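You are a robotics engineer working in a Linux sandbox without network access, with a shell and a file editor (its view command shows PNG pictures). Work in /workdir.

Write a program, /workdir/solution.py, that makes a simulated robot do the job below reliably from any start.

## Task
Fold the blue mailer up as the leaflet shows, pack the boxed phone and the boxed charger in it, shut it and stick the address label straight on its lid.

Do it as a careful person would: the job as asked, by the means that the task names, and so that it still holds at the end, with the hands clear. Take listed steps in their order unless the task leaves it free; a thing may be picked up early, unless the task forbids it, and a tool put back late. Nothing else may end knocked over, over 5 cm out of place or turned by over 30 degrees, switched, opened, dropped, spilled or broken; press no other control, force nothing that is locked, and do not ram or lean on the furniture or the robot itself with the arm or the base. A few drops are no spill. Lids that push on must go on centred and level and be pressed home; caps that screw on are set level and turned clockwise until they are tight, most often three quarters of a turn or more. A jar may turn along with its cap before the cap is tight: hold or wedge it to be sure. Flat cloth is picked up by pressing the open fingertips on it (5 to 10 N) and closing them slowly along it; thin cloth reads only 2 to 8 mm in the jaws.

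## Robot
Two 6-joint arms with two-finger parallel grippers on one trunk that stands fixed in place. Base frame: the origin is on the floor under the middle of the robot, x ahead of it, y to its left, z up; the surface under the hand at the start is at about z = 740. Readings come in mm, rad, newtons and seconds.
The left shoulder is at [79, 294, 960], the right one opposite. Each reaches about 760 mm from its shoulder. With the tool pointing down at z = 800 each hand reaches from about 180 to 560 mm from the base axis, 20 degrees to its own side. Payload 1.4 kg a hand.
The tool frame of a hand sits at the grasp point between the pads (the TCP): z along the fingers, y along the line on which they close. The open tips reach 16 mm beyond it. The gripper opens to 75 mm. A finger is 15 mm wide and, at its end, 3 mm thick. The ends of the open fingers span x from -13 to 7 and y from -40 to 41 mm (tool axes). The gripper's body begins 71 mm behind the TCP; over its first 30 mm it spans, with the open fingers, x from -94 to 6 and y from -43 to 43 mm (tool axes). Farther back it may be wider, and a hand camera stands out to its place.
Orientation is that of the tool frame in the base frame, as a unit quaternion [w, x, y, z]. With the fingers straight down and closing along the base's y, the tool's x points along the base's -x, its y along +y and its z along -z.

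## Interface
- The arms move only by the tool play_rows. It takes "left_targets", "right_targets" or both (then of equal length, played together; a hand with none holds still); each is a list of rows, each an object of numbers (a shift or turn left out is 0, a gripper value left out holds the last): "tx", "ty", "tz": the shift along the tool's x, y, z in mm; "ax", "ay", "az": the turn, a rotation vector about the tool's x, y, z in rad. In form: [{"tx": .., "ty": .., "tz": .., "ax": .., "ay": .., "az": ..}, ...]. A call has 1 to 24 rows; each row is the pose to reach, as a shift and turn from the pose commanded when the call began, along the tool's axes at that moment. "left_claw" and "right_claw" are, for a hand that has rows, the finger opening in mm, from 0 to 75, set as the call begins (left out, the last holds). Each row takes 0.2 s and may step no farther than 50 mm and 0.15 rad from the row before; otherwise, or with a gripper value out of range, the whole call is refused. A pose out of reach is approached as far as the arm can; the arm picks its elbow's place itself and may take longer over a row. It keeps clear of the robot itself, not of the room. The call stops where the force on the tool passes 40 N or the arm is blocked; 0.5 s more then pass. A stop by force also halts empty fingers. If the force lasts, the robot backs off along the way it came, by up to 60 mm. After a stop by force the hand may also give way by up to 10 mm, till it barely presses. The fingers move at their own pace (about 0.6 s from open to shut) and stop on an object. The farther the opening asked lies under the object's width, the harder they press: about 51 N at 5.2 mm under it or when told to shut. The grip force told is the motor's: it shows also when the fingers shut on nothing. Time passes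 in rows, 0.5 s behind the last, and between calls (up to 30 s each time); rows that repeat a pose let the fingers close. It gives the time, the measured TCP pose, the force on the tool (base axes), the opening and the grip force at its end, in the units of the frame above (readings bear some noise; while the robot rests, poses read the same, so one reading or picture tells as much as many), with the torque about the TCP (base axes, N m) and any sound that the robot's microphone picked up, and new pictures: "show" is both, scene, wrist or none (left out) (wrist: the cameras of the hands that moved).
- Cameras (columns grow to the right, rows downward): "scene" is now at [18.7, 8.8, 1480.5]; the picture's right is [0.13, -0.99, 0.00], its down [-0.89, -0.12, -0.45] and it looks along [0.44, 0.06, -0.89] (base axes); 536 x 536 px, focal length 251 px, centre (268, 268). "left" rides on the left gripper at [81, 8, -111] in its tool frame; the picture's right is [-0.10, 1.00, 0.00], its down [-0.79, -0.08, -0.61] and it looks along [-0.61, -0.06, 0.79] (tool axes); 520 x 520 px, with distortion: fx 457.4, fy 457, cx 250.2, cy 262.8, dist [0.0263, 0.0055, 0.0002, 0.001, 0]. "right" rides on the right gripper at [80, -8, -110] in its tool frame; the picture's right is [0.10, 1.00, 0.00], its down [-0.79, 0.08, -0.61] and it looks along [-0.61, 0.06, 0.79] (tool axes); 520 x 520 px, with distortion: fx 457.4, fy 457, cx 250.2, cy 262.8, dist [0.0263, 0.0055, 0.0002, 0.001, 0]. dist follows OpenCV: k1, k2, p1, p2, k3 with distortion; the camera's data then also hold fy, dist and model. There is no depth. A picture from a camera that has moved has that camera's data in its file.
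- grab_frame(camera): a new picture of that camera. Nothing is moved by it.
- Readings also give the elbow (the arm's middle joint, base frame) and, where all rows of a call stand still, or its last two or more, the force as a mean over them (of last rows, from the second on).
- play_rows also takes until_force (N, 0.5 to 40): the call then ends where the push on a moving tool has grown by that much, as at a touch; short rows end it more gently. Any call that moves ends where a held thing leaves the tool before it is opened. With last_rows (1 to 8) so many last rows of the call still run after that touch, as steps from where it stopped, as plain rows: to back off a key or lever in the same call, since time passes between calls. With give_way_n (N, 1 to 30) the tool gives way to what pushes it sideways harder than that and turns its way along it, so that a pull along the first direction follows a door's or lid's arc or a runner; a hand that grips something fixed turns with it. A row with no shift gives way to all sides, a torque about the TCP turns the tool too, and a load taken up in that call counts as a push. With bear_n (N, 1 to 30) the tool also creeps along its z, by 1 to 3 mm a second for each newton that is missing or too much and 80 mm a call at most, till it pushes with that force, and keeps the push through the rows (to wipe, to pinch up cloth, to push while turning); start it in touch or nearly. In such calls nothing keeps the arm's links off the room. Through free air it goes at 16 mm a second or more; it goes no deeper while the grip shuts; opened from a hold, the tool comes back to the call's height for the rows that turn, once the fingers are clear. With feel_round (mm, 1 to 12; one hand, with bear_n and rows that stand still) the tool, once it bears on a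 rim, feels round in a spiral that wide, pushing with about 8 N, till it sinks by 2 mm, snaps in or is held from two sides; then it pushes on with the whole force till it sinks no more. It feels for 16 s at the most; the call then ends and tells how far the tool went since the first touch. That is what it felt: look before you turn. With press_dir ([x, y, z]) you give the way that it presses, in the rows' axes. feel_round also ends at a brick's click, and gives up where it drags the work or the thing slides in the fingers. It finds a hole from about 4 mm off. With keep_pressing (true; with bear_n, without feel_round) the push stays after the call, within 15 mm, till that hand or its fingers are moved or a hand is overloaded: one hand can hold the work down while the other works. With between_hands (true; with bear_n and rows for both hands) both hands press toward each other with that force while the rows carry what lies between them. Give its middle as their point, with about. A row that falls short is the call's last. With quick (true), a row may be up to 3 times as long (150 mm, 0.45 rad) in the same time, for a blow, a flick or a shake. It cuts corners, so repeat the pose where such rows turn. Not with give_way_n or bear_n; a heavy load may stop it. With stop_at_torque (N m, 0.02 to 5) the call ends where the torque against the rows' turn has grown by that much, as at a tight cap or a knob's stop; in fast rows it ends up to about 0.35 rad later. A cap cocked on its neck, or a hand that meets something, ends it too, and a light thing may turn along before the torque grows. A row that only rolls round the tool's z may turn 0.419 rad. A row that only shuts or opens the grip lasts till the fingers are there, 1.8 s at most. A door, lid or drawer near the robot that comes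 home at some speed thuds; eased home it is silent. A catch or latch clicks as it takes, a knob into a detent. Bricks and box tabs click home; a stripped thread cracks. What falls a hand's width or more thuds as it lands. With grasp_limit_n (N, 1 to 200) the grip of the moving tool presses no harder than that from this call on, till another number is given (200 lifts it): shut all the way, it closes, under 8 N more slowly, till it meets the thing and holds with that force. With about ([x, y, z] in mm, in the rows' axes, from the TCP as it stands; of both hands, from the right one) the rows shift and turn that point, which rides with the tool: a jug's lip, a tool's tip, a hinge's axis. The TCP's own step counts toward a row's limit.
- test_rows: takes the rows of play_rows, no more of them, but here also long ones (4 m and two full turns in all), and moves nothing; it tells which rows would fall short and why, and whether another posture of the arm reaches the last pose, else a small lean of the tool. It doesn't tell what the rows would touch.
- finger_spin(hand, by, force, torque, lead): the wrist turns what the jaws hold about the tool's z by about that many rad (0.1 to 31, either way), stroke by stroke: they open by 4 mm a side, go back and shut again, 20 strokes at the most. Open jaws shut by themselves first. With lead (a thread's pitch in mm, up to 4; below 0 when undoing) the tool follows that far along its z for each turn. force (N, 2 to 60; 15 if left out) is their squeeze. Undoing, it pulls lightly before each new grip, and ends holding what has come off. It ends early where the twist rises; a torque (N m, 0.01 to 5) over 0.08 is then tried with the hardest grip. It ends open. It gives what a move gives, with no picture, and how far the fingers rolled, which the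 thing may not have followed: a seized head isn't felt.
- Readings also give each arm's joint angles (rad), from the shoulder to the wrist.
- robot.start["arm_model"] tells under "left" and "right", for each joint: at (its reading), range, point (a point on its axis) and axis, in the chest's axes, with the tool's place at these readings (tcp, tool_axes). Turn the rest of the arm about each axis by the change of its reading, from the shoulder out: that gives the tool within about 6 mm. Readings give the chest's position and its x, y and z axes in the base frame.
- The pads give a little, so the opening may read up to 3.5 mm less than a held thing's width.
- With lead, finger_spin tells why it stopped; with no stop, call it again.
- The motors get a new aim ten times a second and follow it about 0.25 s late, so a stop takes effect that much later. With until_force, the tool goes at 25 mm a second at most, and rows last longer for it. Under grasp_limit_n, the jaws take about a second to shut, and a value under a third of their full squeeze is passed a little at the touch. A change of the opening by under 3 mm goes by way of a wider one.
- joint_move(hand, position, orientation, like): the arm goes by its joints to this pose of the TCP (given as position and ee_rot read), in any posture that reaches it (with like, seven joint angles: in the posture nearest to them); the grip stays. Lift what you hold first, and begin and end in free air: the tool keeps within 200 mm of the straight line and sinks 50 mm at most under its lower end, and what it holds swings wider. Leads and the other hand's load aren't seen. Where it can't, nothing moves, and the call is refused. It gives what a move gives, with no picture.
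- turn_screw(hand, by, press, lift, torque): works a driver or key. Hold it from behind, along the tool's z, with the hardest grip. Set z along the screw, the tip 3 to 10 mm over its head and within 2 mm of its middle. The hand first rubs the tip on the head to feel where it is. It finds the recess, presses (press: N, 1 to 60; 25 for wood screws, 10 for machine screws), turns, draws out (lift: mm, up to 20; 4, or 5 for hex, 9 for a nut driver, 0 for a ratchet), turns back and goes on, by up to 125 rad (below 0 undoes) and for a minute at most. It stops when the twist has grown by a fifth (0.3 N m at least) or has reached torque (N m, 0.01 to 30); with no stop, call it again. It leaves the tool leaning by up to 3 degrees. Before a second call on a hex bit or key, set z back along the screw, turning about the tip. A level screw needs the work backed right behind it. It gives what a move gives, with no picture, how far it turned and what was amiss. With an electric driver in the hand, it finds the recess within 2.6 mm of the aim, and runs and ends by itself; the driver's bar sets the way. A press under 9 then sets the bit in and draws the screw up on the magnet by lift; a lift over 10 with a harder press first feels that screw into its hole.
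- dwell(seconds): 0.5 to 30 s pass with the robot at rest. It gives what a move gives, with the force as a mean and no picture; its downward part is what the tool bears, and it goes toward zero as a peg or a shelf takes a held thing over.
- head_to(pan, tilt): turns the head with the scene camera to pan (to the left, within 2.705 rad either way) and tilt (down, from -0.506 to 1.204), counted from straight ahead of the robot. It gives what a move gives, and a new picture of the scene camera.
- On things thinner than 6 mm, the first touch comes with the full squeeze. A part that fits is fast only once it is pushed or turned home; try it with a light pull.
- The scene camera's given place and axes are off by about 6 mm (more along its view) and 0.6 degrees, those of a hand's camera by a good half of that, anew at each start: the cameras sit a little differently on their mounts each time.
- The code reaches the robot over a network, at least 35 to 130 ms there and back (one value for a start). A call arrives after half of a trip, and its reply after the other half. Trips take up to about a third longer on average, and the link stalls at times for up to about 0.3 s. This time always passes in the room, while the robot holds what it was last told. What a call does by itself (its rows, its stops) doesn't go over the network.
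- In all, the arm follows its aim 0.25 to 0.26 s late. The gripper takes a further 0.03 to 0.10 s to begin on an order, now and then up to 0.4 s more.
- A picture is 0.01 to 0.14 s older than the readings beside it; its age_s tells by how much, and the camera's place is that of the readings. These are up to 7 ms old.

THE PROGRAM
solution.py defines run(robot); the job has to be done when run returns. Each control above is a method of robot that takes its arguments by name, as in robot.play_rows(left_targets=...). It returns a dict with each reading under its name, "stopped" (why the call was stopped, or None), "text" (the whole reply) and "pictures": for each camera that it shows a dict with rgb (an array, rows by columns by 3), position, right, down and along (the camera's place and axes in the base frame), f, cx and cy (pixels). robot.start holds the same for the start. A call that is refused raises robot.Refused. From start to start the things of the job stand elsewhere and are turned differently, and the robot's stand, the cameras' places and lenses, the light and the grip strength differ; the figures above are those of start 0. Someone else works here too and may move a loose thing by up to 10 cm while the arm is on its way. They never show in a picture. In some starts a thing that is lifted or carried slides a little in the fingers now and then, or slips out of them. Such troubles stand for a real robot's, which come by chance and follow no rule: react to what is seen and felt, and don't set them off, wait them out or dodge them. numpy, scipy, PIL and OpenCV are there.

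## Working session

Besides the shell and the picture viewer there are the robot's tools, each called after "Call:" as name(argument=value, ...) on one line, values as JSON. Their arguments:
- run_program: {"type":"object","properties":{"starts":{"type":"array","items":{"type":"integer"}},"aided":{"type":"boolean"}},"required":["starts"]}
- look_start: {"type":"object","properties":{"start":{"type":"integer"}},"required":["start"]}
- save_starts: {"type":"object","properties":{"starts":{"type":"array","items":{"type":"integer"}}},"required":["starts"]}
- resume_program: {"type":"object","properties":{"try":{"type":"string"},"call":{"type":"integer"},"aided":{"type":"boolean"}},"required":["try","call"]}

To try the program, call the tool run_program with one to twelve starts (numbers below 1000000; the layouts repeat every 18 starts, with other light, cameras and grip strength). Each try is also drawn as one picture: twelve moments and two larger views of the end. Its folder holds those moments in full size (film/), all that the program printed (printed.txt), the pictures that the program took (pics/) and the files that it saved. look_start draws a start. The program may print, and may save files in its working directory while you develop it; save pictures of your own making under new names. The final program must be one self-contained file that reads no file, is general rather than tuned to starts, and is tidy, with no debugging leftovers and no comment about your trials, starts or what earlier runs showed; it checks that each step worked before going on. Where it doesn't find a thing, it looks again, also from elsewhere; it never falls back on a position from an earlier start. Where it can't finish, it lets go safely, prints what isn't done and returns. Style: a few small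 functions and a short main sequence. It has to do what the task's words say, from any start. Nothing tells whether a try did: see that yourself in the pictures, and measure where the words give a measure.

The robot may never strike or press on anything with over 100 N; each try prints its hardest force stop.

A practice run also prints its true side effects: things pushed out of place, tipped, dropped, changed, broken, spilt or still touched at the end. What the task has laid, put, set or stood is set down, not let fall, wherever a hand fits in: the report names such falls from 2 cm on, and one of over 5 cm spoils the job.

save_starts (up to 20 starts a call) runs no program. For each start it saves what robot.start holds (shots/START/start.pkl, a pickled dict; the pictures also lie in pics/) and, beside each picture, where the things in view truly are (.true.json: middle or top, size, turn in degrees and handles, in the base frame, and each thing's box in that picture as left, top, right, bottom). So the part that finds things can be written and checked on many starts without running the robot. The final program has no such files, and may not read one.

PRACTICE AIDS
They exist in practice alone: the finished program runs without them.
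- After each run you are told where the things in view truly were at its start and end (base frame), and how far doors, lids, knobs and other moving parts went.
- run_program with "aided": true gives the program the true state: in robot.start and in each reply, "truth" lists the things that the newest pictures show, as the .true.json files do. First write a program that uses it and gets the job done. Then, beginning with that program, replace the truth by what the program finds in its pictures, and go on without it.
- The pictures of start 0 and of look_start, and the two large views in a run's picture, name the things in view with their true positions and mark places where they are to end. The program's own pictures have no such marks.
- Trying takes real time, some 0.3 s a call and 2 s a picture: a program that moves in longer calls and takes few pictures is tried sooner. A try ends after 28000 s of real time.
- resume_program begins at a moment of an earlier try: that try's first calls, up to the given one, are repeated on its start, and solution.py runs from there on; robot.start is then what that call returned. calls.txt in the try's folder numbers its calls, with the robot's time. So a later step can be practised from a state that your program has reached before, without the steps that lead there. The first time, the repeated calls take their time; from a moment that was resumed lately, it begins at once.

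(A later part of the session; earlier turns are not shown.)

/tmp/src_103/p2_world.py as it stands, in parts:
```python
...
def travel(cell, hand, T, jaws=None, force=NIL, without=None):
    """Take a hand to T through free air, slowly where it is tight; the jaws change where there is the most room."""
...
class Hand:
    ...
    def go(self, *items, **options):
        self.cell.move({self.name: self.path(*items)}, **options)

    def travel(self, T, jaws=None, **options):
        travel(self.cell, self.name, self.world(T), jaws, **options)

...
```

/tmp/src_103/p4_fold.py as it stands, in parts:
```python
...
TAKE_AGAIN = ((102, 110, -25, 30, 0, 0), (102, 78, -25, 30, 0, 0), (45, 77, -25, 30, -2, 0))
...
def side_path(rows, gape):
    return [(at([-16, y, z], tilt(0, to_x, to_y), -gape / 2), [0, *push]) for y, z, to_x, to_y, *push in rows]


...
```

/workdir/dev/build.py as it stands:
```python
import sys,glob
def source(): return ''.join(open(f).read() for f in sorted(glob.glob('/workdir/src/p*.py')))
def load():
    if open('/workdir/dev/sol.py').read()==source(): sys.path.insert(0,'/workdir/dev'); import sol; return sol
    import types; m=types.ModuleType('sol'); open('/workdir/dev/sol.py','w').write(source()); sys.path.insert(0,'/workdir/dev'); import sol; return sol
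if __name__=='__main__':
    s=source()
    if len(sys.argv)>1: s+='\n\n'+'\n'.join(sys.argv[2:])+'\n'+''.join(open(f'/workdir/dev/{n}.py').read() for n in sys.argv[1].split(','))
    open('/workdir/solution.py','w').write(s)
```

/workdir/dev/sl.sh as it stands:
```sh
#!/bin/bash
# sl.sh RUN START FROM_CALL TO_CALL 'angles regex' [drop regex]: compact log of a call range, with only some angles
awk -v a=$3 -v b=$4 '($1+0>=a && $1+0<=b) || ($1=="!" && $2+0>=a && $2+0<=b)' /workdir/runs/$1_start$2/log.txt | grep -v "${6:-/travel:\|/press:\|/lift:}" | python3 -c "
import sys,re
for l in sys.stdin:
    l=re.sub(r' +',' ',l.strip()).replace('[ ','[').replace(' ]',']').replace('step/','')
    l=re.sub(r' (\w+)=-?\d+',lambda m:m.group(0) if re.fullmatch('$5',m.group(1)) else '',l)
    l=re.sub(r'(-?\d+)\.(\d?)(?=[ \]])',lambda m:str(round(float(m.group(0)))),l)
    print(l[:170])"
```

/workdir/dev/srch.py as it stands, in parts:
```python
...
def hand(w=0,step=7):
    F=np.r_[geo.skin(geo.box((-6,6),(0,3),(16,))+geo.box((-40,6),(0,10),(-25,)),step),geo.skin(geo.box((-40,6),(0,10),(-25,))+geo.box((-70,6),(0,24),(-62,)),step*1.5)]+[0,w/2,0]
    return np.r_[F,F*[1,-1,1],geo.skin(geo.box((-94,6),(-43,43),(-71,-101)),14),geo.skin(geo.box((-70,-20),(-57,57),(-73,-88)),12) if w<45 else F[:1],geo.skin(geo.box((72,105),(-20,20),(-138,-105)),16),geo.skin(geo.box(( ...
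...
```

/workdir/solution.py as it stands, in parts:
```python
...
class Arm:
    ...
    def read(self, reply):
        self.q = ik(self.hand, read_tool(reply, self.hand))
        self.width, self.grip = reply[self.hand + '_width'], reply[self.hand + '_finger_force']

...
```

```bash
cd /workdir; bash dev/sl.sh 108 201 553 620 'r[oti]' 'stand_by' | cut -c1-120
```

```text
553 run/experiment:2031 r [-17 -69 63] e[-1 2 1] w60 g0 r7 | M[381 14 2] ri=70 rt=40 ro=90
554 run/experiment:2034 r [-17 -80 61] e[-1 0 -3] w40 g0 r2 | M[381 14 2] ri=70 rt=40 ro=90
555 run/experiment:2036 r [-18 -86 58] e[-2 0 -1] w25 g1 r3 | M[381 14 2] ri=73 rt=41 ro=90
556 run/experiment:2038 r [-22 -90 44] e[-6 -4 -6] w26 g11 r20 | M[381 14 2] ri=80 rt=62 ro=87
557 run/experiment:2038 r [-22 -89 39] e[-6 -2 -9] w30 g11 r14 | M[381 14 2] ri=75 rt=67 ro=87
558 run/experiment:2038 r [-22 -89 36] e[-6 -1 -11] w34 g5 r13 | M[381 14 2] ri=76 rt=65 ro=87
559 run/experiment:2038 r [-22 -90 33] e[-6 0 -12] w38 g6 r14 | M[381 14 2] ri=76 rt=68 ro=87
560 run/experiment:2038 r [-23 -91 31] e[-7 0 -12] w42 g5 r13 | M[381 14 2] ri=76 rt=67 ro=87
562 run/experiment:2041 r [-24 -89 42] e[-8 2 -4] w41 g1 r7 | M[381 14 2] ri=82 rt=48 ro=84
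563 run/experiment:2042 r [-21 -79 55] e[-5 -2 -4] w50 g1 r5 | M[381 14 2] ri=70 rt=40 ro=88
564 run/experiment:2034 r [-17 -83 55] e[-1 -6 -7] w41 g0 r3 | M[381 14 2] ri=70 rt=40 ro=91
565 run/experiment:2036 r [-18 -88 52] e[-2 -3 -4] w30 g2 r4 | M[381 14 2] ri=80 rt=44 ro=89
566 run/experiment:2038 r [-19 -90 44] e[-3 -4 -1] w31 g8 r21 | M[381 14 2] ri=81 rt=66 ro=87
567 run/experiment:2038 r [-19 -88 39] e[-3 -2 -5] w35 g6 r17 | M[381 14 2] ri=69 rt=81 ro=88
568 run/experiment:2038 r [-20 -88 36] e[-4 -1 -6] w39 g6 r13 | M[381 14 2] ri=64 rt=88 ro=89
569 run/experiment:2038 r [-19 -89 33] e[-3 -1 -8] w43 g6 r16 | M[381 14 2] ri=64 rt=90 ro=89
570 run/experiment:2038 r [-19 -90 31] e[-3 0 -8] w47 g6 r15 | M[381 14 2] ri=64 rt=91 ro=89
572 run/experiment:2041 r [-20 -90 40] e[-4 0 0] w46 g0 r3 | M[381 14 2] ri=68 rt=56 ro=82
573 run/experiment:2042 r [-19 -80 49] e[-3 -7 -6] w50 g1 r5 | M[381 14 2] ri=66 rt=50 ro=90
574 run/experiment:2044 r [-19 -79 56] e[-3 0 0] w40 g0 r4 | M[381 14 2] ri=66 rt=50 ro=89
575 run/experiment:2046 r [-22 -89 52] e[-6 -4 -7] w18 g0 r3 | M[381 14 2] ri=89 rt=63 ro=88
576 run/experiment:2047 r [-37 -91 31] e[-21 -5 -20] w18 g0 r1 | M[381 14 2] ri=99 rt=73 ro=89
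577 run/experiment:2048 r [-31 -89 16] e[-15 -3 -12] w18 g0 r4 | M[381 14 2] ri=100 rt=73 ro=89
578 experiment/seat_wall:1416 r [-30 -87 20] e[-1 0 -1] w18 g0 r6 | M[381 14 2] ri=99 rt=72 ro=89
579 experiment/seat_wall:1417 r [-29 -90 28] e[0 0 2] w13 g0 r3 | M[381 14 2] ri=107 rt=69 ro=90
580 experiment/seat_wall:1416 r [-28 -86 22] e[0 1 1] w18 g1 r3 | M[381 14 2] ri=101 rt=68 ro=89
581 experiment/seat_wall:1417 r [-28 -90 25] e[1 0 -1] w14 g1 r6 | M[381 14 2] ri=108 rt=68 ro=90
582 experiment/seat_wall:1416 r [-28 -87 23] e[1 0 2] w18 g0 r5 | M[381 14 2] ri=99 rt=70 ro=89
583 experiment/seat_wall:1417 r [-27 -90 28] e[2 0 2] w11 g3 r2 | M[381 14 2] ri=108 rt=70 ro=90
584 experiment/seat_wall:1423 r [-27 -89 28] e[2 1 2] w15 g0 r5 | M[381 14 2] ri=106 rt=68 ro=90
585 experiment/seat_wall:1424 r [-28 -89 28] e[1 1 2] w11 g0 r5 | M[381 14 2] ri=109 rt=69 ro=90
586 experiment/seat_wall:1425 r [-28 -95 28] e[1 -5 2] w11 g3 r10 | M[381 13 2] ri=110 rt=69 ro=90
! 587 ['heard: click']
587 experiment/seat_wall:1426 r [-24 -103 2] e[5 -13 -20] w11 g4 r12 | M[381 7 2] ri=100 rt=80 ro=90
588 experiment/seat_wall:1427 r [-23 -98 3] e[1 4 1] w11 g0 r6 | M[381 7 2] ri=100 rt=80 ro=90
589 experiment/seat_wall:1428 r [-23 -101 4] e[0 -2 1] w21 g0 r3 | M[381 7 2] ri=100 rt=79 ro=90
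590 experiment/seat_wall:1429 r [-30 -99 60] e[1 1 1] w21 g0 r3 | M[381 7 2] ri=100 rt=79 ro=90
```

```bash
cd /workdir; cat > /tmp/e.py <<'E'
import sys; sys.path.insert(0,'/workdir/dev'); from sub import sub
sub(4,'''def fold_side(cell, side):
    """Raise the outer wall and fold the inner wall over the ears; a side that has sprung back is taken between both fingers."""''','''def flatten_top(hand):
    """Take a side that has sprung back between both fingers, and press its ridge down with the inner pad, laid nearly flat.

    The jaws open meanwhile, or the wall would wedge between them.
    """
    path = side_path(TAKE_AGAIN, 60)
    hand.travel(path[0][0], 60)
    hand.go(*path[1:], step=8)
    for gape, y, z, lean, down in ((40, 65, 78, 55, 0), (30, 77, 68, 58, 0), *((30 + 4 * k, 77, 58, 58, 14 + 2 * k) for k in range(5)),
                                   (46, 77, 60, 58, 2), (50, 58, 75, 52, 0), (40, 61, 67, 30, 0)):
        hand.go(*side_path([(y, z, -25, lean, -1.5 - down / 40, -down)], gape), jaws=gape, step=4 if down else 8, hold=1)


def fold_side(cell, side):
    """Raise the outer wall, fold the inner wall over the ears, and press it home."""''')
sub(4,'''        path = side_path(TAKE_AGAIN, 60)
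        hand.travel(path[0][0], 60)
        hand.go(*path[1:], step=8)
        hand.go(*side_path([(61, 67, -25, 30, -1.5, 0)], 40), jaws=40, step=8, hold=1)
    else:''','''        flatten_top(hand)
    else:''')
E
python3 /tmp/e.py
for s in 163 164 168 169 170 171 172 174 176 177 185; do echo -n "$s "; grep '^=== \(1[1-8]\|stop\)' runs/102_start$s/log.txt | python3 -c "
import sys,re
print(' | '.join('/'.join((re.findall(' '+k+r'=(-?\d+)',l) or ['?'])[0] for k in ('lt','rt','F','B')) for l in sys.stdin))"; done
```

```text
163 87/85/83/83 | 87/85/83/83 | 87/85/83/83 | 86/85/83/90 | 86/84/83/89 | 87/84/83/83 | 87/83/83/91 | 87/83/83/91 | 86/82/83/91
164 88/86/83/83 | 88/86/83/83 | 88/86/83/83 | 88/84/83/90 | 88/84/83/90 | 88/83/83/83 | 88/82/83/91 | 88/82/83/91 | 88/82/83/91
168 84/85/83/83 | 84/85/83/83 | 84/85/83/83 | 83/85/83/90 | 83/85/83/89 | 83/85/83/86 | 83/85/83/91 | 83/85/83/91 | 83/85/83/91
169 90/90/84/84 | 90/90/84/84 | 90/90/84/84 | 90/90/84/90 | 90/90/84/89 | 90/90/84/84 | 89/90/84/91 | 89/90/84/91 | 89/90/84/91
170 80/82/82/82 | 80/81/82/82 | 80/81/82/82 | 80/81/82/90 | 80/81/82/90 | 90/80/83/84 | 92/80/84/91 | 92/80/84/91 | 92/79/84/91
171 86/87/83/83 | 86/87/83/83 | 86/87/83/83 | 84/86/83/90 | 84/86/83/89 | 84/86/83/87 | 84/86/83/91 | 84/86/83/91 | 83/86/83/91
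172 89/86/84/84 | 89/86/83/84 | 89/86/83/84 | 89/85/83/89 | 88/84/83/90 | 91/84/84/86 | 91/83/84/91 | 91/83/84/91 | 91/83/84/91
174 89/87/83/83 | 89/87/83/83 | 89/87/83/83 | 89/87/83/91 | 89/86/83/91 | 89/85/84/85 | 90/85/84/91 | 90/85/84/91 | 89/84/84/91
176 85/87/83/83 | 85/87/83/83 | 85/87/83/83 | 85/87/83/90 | 85/87/83/89 | 85/87/83/86 | 85/86/83/91 | 85/86/83/91 | 84/86/83/91
177 88/84/83/83 | 88/84/83/83 | 88/84/83/83 | 88/82/83/89 | 88/82/83/91 | 88/81/83/86 | 88/80/83/91 | 88/80/83/91 | 88/80/83/91
185 88/87/84/83 | 88/87/83/83 | 88/87/83/83 | 88/87/83/90 | 88/87/83/91 | 88/86/83/83 | 88/85/83/91 | 88/85/83/91 | 88/84/83/91
```

```bash
cd /workdir; wc -l src/*; diff -r src /tmp/src_103
```

```text
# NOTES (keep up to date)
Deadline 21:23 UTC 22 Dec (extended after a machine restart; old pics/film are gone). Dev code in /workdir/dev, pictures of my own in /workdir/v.
      0 src/__pycache__
    361 src/p1_arm.py
    238 src/p2_world.py
    447 src/p3_see.py
    484 src/p4_fold.py
    209 src/p5_pack.py
    171 src/p6_main.py
   1910 total
diff -r src/p4_fold.py /tmp/src_103/p4_fold.py
336,348d335
< def flatten_top(hand):
<     """Take a side that has sprung back between both fingers, and press its ridge down with the inner pad, laid nearly flat.
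< 
<     The jaws open meanwhile, or the wall would wedge between them.
<     """
<     path = side_path(TAKE_AGAIN, 60)
<     hand.travel(path[0][0], 60)
<     hand.go(*path[1:], step=8)
<     for gape, y, z, lean, down in ((40, 65, 78, 55, 0), (30, 77, 68, 58, 0), *((30 + 4 * k, 77, 58, 58, 14 + 2 * k) for k in range(5)),
<                                    (46, 77, 60, 58, 2), (50, 58, 75, 52, 0), (40, 61, 67, 30, 0)):
<         hand.go(*side_path([(y, z, -25, lean, -1.5 - down / 40, -down)], gape), jaws=gape, step=4 if down else 8, hold=1)
< 
< 
350c337
<     """Raise the outer wall, fold the inner wall over the ears, and press it home."""
---
>     """Raise the outer wall and fold the inner wall over the ears; a side that has sprung back is taken between both fingers."""
355c342,345
<         flatten_top(hand)
---
>         path = side_path(TAKE_AGAIN, 60)
>         hand.travel(path[0][0], 60)
>         hand.go(*path[1:], step=8)
>         hand.go(*side_path([(61, 67, -25, 30, -1.5, 0)], 40), jaws=40, step=8, hold=1)wc: src/__pycache__: Is a directory
```

```bash
cd /workdir; sed -n 250,420p src/p4_fold.py; python3 dev/build.py h "UNTIL=11" "TRIES=2" "RESUME=('103_start201',541)"; tail -20 solution.py
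```

```text
    """Bring a wall that was pushed out upright again, the back one by the lid's wing."""
    if cell.angles[wall] < least:
        hand, end = hold(cell, side, 'base'), ENDS[wall]
        T = at([54, 122, 122], tilt(0, -14, 20)) if end > 0 else at([-64, 60, 48], tilt(30, -10, 25))
        hand.travel(shift(T, end * (20 + T[2, 3] / 45 * (90 - cell.angles[wall])), 2), 0)
        hand.go((T, -1.5 * end * X), step=12)
        hand.go(shift(T, 18 * end, 2), shift(T, 18 * end, 40, 15), step=20)
        cell.angles[wall] = 83


def squeeze(hand, T, back, grip):
    """Shut the jaws on a flap and its wall, and let the flap spring back toward x by back."""
    hand.go(T, jaws=0, grip=grip, step=4, hold=9)
    hand.go(shift(T, back), jaws=44, hold=2)


def start_side(hand):
    """Push along the inner wall and lift its far edge by the friction of one pad, until its crease has given."""
    def edge(angle, inward, up):
        return at(round_crease([-27, 160, 0], Y, angle, 63.3), tilt(0, 0, 9), 15), round_crease(NIL, Y, angle, -inward, -up)

    def swung():
        _, y, z = hand.tip(15) - crease
        return np.degrees(np.arctan2(z, y)), np.hypot(y, z)

    T = edge(0, 0, 0)[0]
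    for push in (9.5, 10.5, 8.5, 11.5):
        hand.travel(shift(T, 0, 12, 25), 30)
        hand.go(shift(T, 0, 12, 6), step=12, settle=True)
        hand.go((shift(T, 0, 12, -1), -4 * Z), (T, [0, -3, -4]), (T, [0, -push, -4]), (T, [0, -push, -1]), step=4)
        crease = hand.tip(15) - [0, 63.3, 1.5]
        hand.go(edge(6, push, 1), edge(16, push, 1.8), edge(28, min(push, 9.5), 2.3), edge(42, 8.3, 2), step=5)
        for angle in range(46, 72, 4):
            if swung()[0] < 49:
                hand.go(edge(angle, 7.5, 1.9), step=5)
        lifted = swung()[1] > 55
        hand.go(hand.pose, shift(hand.pose, 0, 12, 16), step=12)
        if lifted:
            return
    raise Trouble('the side does not come off the table')


# Paths of the pushing fingertip at a side: its place (y, z), the hand's lean, and the push (y, z).
BY_EDGE = ((225, 4, -8, 10, -4, .3), (221, 25, -12, 10, -3.6, .3), (208, 45, -16, 11, -2.8, .3), (191, 62, -21, 13, -2.2, .3),
           (176, 75, -25, 16, -2, .3), (156, 90, -25, 20, -1.8, .3), (135, 102, -25, 22, -1.7, 0), (112, 109, -25, 24, -1.6, -.3),
           (95, 111, -25, 24, -1.5, -.5), (122, 102, -25, 27, -.5, 0), (140, 82, -25, 30, 0, 0))
BY_CREASE = ((178, 4, -20, 36, 0, 0), (163, 6, -20, 36, -3, .5), (160, 22, -22, 35, -3, 1.5), (152, 40, -25, 33, -2.5, 1.5))
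UPRIGHT = ((141, 64, -25, 30, 0, 0), (124, 75, -25, 27, -1, .3), (108, 81, -25, 22, -1.5, .3), (93, 82.5, -25, 18, -2, 0))
TAKE_AGAIN = ((102, 110, -25, 30, 0, 0), (102, 78, -25, 30, 0, 0), (45, 77, -25, 30, -2, 0))
ROLL_DOWN = ((77, 62, -25, 18, -1.5, -6), (77, 52, -25, 10, -1, -9), (77, 42, -25, 5, -.5, -8), (77, 28, -20, 0, 0, -5))


def side_path(rows, gape):
    return [(at([-16, y, z], tilt(0, to_x, to_y), -gape / 2), [0, *push]) for y, z, to_x, to_y, *push in rows]


def raise_side(hand, rows):
    """Reach under a started side and swing it up; then set the inner finger just above its top and push it upright."""
    path = side_path(rows, 0)
    hand.travel(shift(path[0][0], 0, 14, 20), 0)
    hand.go(shift(path[0][0], y=10), step=12, settle=True)
    hand.go(path[0], step=3)
    hand.go(*path[1:], step=10)
    path = side_path(UPRIGHT, 28)
    hand.go(path[0], jaws=28, step=12, settle=True)
    hand.go(*path[1:], step=8, hold=1)


def bend_top(hand):
    """Roll the inner wall over with the inner finger, which bears so close to the top crease that this one gives."""
    def finger(angle, force):
        return at(round_crease(crease, Y, angle, 18), tilt(0, -25, 18), -14), round_crease(NIL, Y, angle, -force / 8, -force)

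    crease, force, last = np.array([-16, 95.5, 64.6]), 3, 180
    for _ in range(16):
        _, y, z = hand.tip(-14) - crease
        angle = max(105, np.degrees(np.arctan2(z, y)) % 360)
        if angle > 178:
            break
        force, last = min(force + 2 * (angle < last + 6), 12), angle
        if angle < 135 and force > 5 and not 14.5 < np.hypot(y, z) < 23:
            hand.go(shift(finger(90, 0)[0], 0, 12, -1), step=8, settle=True)
            force = 5
        hand.go(finger(angle + 7, force), step=4)


def flatten_top(hand):
    """Take a side that has sprung back between both fingers, and press its ridge down with the inner pad, laid nearly flat.

    The jaws open meanwhile, or the wall would wedge between them.
    """
    path = side_path(TAKE_AGAIN, 60)
    hand.travel(path[0][0], 60)
    hand.go(*path[1:], step=8)
    for gape, y, z, lean, down in ((40, 65, 78, 55, 0), (30, 77, 68, 58, 0), *((30 + 4 * k, 77, 58, 58, 14 + 2 * k) for k in range(5)),
                                   (46, 77, 60, 58, 2), (50, 58, 75, 52, 0), (40, 61, 67, 30, 0)):
        hand.go(*side_path([(y, z, -25, lean, -1.5 - down / 40, -down)], gape), jaws=gape, step=4 if down else 8, hold=1)


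def fold_side(cell, side):
    """Raise the outer wall, fold the inner wall over the ears, and press it home."""
    for wall in ENDS:
        right_wall(cell, wall, side, 73 if cell.seated else 90)
    hand, (outer, top, inner) = hold(cell, side, 'base'), (cell.angles[name, side] for name in SIDE_PARTS)
    if outer > 30 and top + inner > 60:
        flatten_top(hand)
    else:
        if outer + (top + inner) / 2 < 6:
            start_side(hand)
        raise_side(hand, BY_CREASE if top + inner > 35 else BY_EDGE)
        bend_top(hand)
    path = side_path(ROLL_DOWN, 18)
    hand.go(path[0], jaws=18, step=6, hold=1)
    hand.go(path[1], step=5)
    hand.go(*path[2:], step=5)
    if seat_wall(hand):
        cell.seated.add(side)
        cell.angles.update({(name, side): angle for name, angle in SEATED.items()})
        look(cell, ENDS)
        T = at([-14, 90, 68], tilt(0, -20))
        hand.travel(shift(T, z=20), 0)
        hand.press(T, -22 * Z, within=9)
        hand.lift()


def seat_wall(hand):
    """Hold the doubled wall lightly and drag its inner half down; returns whether the tab has clicked into the base."""
    cell, T = hand.cell, at([-29, 90, 26], tilt(0, -11))
    cell.heard = ''
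    for _ in range(3):
        hand.go(shift(T, 0, -3, -5), jaws=18, step=4)
        hand.go((T, 3 * Z), jaws=10.5, step=4, hold=3)
        if not 12.5 < hand.arm.width < 20:
            break
    for jaws, out, down in ((10.5, 7, 18), (10.5, 9, 23), (9.7, 3, 24), (9.2, 3, 26)):
        if 'click' not in cell.heard:
            drag = np.array([4, out, -down, 24 * out, 0, 0])
            hand.go(T, jaws=15, hold=2)
            hand.go(T, jaws=jaws, hold=6)
            hand.go((T, drag * [0, 1, 0, 1, 0, 0]), step=3)
            hand.go((T, drag), (shift(T, z=-4), drag), step=3, hold=2)
            hand.go(hand.pose)
    hand.go(hand.pose, jaws=max(22, min(hand.arm.width + 10, 75)), hold=1)
    hand.go(shift(hand.pose, -8, 0, 55), step=25)
    return 'click' in cell.heard


# ---------------------------------------------------------------- the lid

def fold_wing(cell, side):
    """Sweep the wing round with the rear finger, then squeeze it flat against the lid."""
    def sweep(angle):
        x, along, push = lookup(angle, ((-30, 62, 38, 0), (0, 54, 38, 1.2), (20, 45, 38, 2.2), (60, 45, 37, 2.2),
                                        (100, 49, 36, 2.2), (140, 50, 34, 1.8)))
        swung = turn(Z, angle)
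        return at([x, 82.5, 108] + swung @ [5, along, 0], R, -31), -push * swung[:, 0]

    hand, R = hold(cell, side, 'goods'), tilt(-90, 0, 50)
    hand.travel(shift(sweep(-28)[0], 0, 60, 25), 62)
    hand.go(sweep(-28)[0], step=15, settle=True)
    for angles in ((0, 15, 30), (45, 60), (80, 100), (120, 140)):
        hand.go(*map(sweep, angles), step=7)
    squeeze(hand, at([51, 58, 108], R), -14, 30)
    hand.go(hand.goal @ frame(p=-75 * Z), step=15)


def fold_tuck(cell):
    """Pinch the flap at the top of the upright lid and roll it forward."""
    def pinch(tuck, back, lid, push):
        T = folded({'back': back, 'lid': lid, 'tuck': tuck})['tuck'] @ at([249, -35, 1.5], R)
        return T, [push, 0, 0, 0, -150 * (push > 0), 0]
def find_thing(view, thing, *a):
    pose, score = _find_thing(view, thing, *a); log('      find', view.name, thing.name, pose[:3, 3], f'{heading(pose):.0f} score {score:.2f}'); return pose, score
def run(robot):
    rob = Spy(robot); t0 = time.time(); what = 'prepare'
    cell, first = restore(rob) if OPT('RESUME') else (Cell(rob), -1)
    rob.cell = cell
    try:
        if first < 0: prepare(cell)
        if OPT('experiment'): keep(cell, max(first, 0), 'exp'); log('=== exp', rob.n); experiment(cell); raise Enough
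        for k, (what, *task) in enumerate(job(cell)):
            if k < first: continue
            keep(cell, k, what); log(f'=== {k} {what} (call {rob.n}, clock {rob.clock:.0f}, real {time.time()-t0:.0f}, cpu {time.process_time():.0f})', rob.state())
            if k == OPT('UNTIL'): raise Enough
            step(cell, *task, **({'tries': TRIES} if OPT('TRIES') else {}))
        what = 'END'
    except Enough: pass
    except Exception as e:
        log(traceback.format_exc()); what += ' FAILED ' + repr(e)
        with suppress(Exception): let_go(cell)
    keep(cell, 99, 'stop'); log('=== stop', what, rob.state(), [t for n, t in rob.T.items() if 'label' in n]); print(what, rob.n, rob.state())
```

Call:
resume_program(try="103_start201", call=541, aided=true)

```text
start 201: the program ran to its end; ended at 1192 s after 58 calls; force stops 0; side effects: pc mailer is still touched; picture: runs/109_start201/film.png
truly, at the start (base frame, mm): blue mailer middle [367.0, 50.0, 741.0], turned -96.0 degrees; boxed phone middle [354.0, -320.0, 749.0], turned 104.0 degrees; blue mailer inside top [371.0, 50.0, 743.0], turned -96.0 degrees; boxed charger middle [474.0, -181.0, 750.0], turned -45.0 degrees; address label middle [468.0, 358.0, 815.0], turned -101.0 degrees; blue mailer right inner wall middle [347.0, -143.0, 741.0], turned to -0.0 degrees (shut 90.0, open 0.0); blue mailer right wall top middle [351.0, -109.0, 741.0], turned to -0.0 degrees (shut 90.0, open 0.0); blue mailer right outer wall middle [354.0, -74.0, 741.0], turned to -0.0 degrees (shut 90.0, open 0.0); blue mailer right front ear middle [274.0, -53.0, 741.0], turned to -0.0 degrees (shut 90.0, open 0.0); blue mailer right back ear middle [437.0, -70.0, 741.0], turned to 0.0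 degrees (shut 90.0, open 0.0); blue mailer left front ear middle [298.0, 171.0, 741.0], turned to -0.0 degrees (shut 90.0, open 0.0); blue mailer left outer wall middle [380.0, 174.0, 741.0], turned to -0.0 degrees (shut 90.0, open 0.0); blue mailer front wall middle [285.0, 59.0, 741.0], turned to 0.0 degrees (shut 90.0, open 0.0); blue mailer left wall top middle [384.0, 209.0, 741.0], turned to -0.0 degrees (shut 90.0, open 0.0); blue mailer left inner wall middle [387.0, 243.0, 741.0], turned to -0.0 degrees (shut 90.0, open 0.0); blue mailer right lid wing middle [520.0, -71.0, 741.0], turned to 0.0 degrees (shut 90.0, open 0.0)
truly, at the end (base frame, mm): blue mailer middle [381.0, 3.0, 741.0], turned -87.0 degrees; boxed phone middle [354.0, -320.0, 749.0], turned 104.0 degrees; blue mailer inside top [385.0, 3.0, 743.0], turned -87.0 degrees; boxed charger middle [501.0, -244.0, 750.0], turned -45.0 degrees; address label middle [468.0, 358.0, 815.0], turned -101.0 degrees; blue mailer left inner wall middle [376.0, 89.0, 774.0], turned to 91.8 degrees (shut 90.0, open 0.0); blue mailer left outer wall middle [376.0, 96.0, 773.0], turned to 89.5 degrees (shut 90.0, open 0.0); blue mailer left front ear middle [344.0, 91.0, 774.0], turned to 89.4 degrees (shut 90.0, open 0.0); blue mailer left back ear middle [409.0, 95.0, 774.0], turned to 89.4 degrees (shut 90.0, open 0.0); blue mailer left wall top middle [376.0, 93.0, 805.0], turned to 87.5 degrees (shut 90.0, open 0.0); blue mailer front wall middle [326.0, 0.0, 773.0], turned to 83.6 degrees (shut 90.0, open 0.0); blue mailer back wall middle [436.0, 6.0, 773.0], turned to 83.4 degrees (shut 90.0, open 0.0); blue mailer lid middle [446.0, 6.0, 854.0], turned to -0.1 degrees (shut 90.0, open 0.0); blue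 mailer left lid wing middle [439.0, 111.0, 854.0], turned to 3.3 degrees (shut 90.0, open 0.0); blue mailer right inner wall middle [386.0, -84.0, 774.0], turned to 91.6 degrees (shut 90.0, open 0.0); blue mailer right front ear middle [354.0, -89.0, 774.0], turned to 89.4 degrees (shut 90.0, open 0.0)
truly, parts that move: blue mailer right inner wall turns from 90 (shut) to 0 (open) degrees: -0 at the start, -0 to 108.7 on the way, 91.6 at the end; blue mailer right wall top turns from 90 (shut) to 0 (open) degrees: -0 at the start, -0 to 90.6 on the way, 87.7 at the end; blue mailer right outer wall turns from 90 (shut) to 0 (open) degrees: -0 at the start, -0 to 91 on the way, 89.5 at the end; blue mailer right front ear turns from 90 (shut) to 0 (open) degrees: -0 at the start, -0 to 97.1 on the way, 89.4 at the end; blue mailer right back ear turns from 90 (shut) to 0 (open) degrees: 0 at the start, 0 to 96.4 on the way, 89.4 at the end; blue mailer left front ear turns from 90 (shut) to 0 (open) degrees: -0 at the start, -0 to 89.4 on the way, 89.4 at the end; blue mailer left outer wall turns from 90 (shut) to 0 (open) degrees: -0 at the start, -0 to 89.5 on the way, 89.5 at the end; blue mailer front wall turns from 90 (shut) to 0 (open) degrees: 0 at the start, 0 to 83.9 on the way, 83.6 at the end
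pack the phone 599 M[381 3 3.3] lw=3 rw=6 ri=92 rt=88 lt=88 lbe=89 lo=90 ro=90 li=92 rbe=89 lfe=89 F=84 B=83 rfe=89
```

```bash
cd /workdir; python3 dev/build.py; python3 -m pyflakes solution.py 2>/dev/null; python3 -c "import ast;ast.parse(open('solution.py').read())"; wc solution.py; grep -n "truth\|open(\|import" solution.py; cp solution.py keep/plain_110.py; rm -rf /tmp/src_110; cp -r src /tmp/src_110
```

```text
 1910 12976 94879 solution.py
5:import re
6:from contextlib import suppress
7:from functools import partial
8:from itertools import product
10:import cv2
11:import numpy as np
12:from scipy.sparse.csgraph import shortest_path
13:from scipy.spatial.distance import cdist
14:from scipy.spatial.transform import Rotation
```

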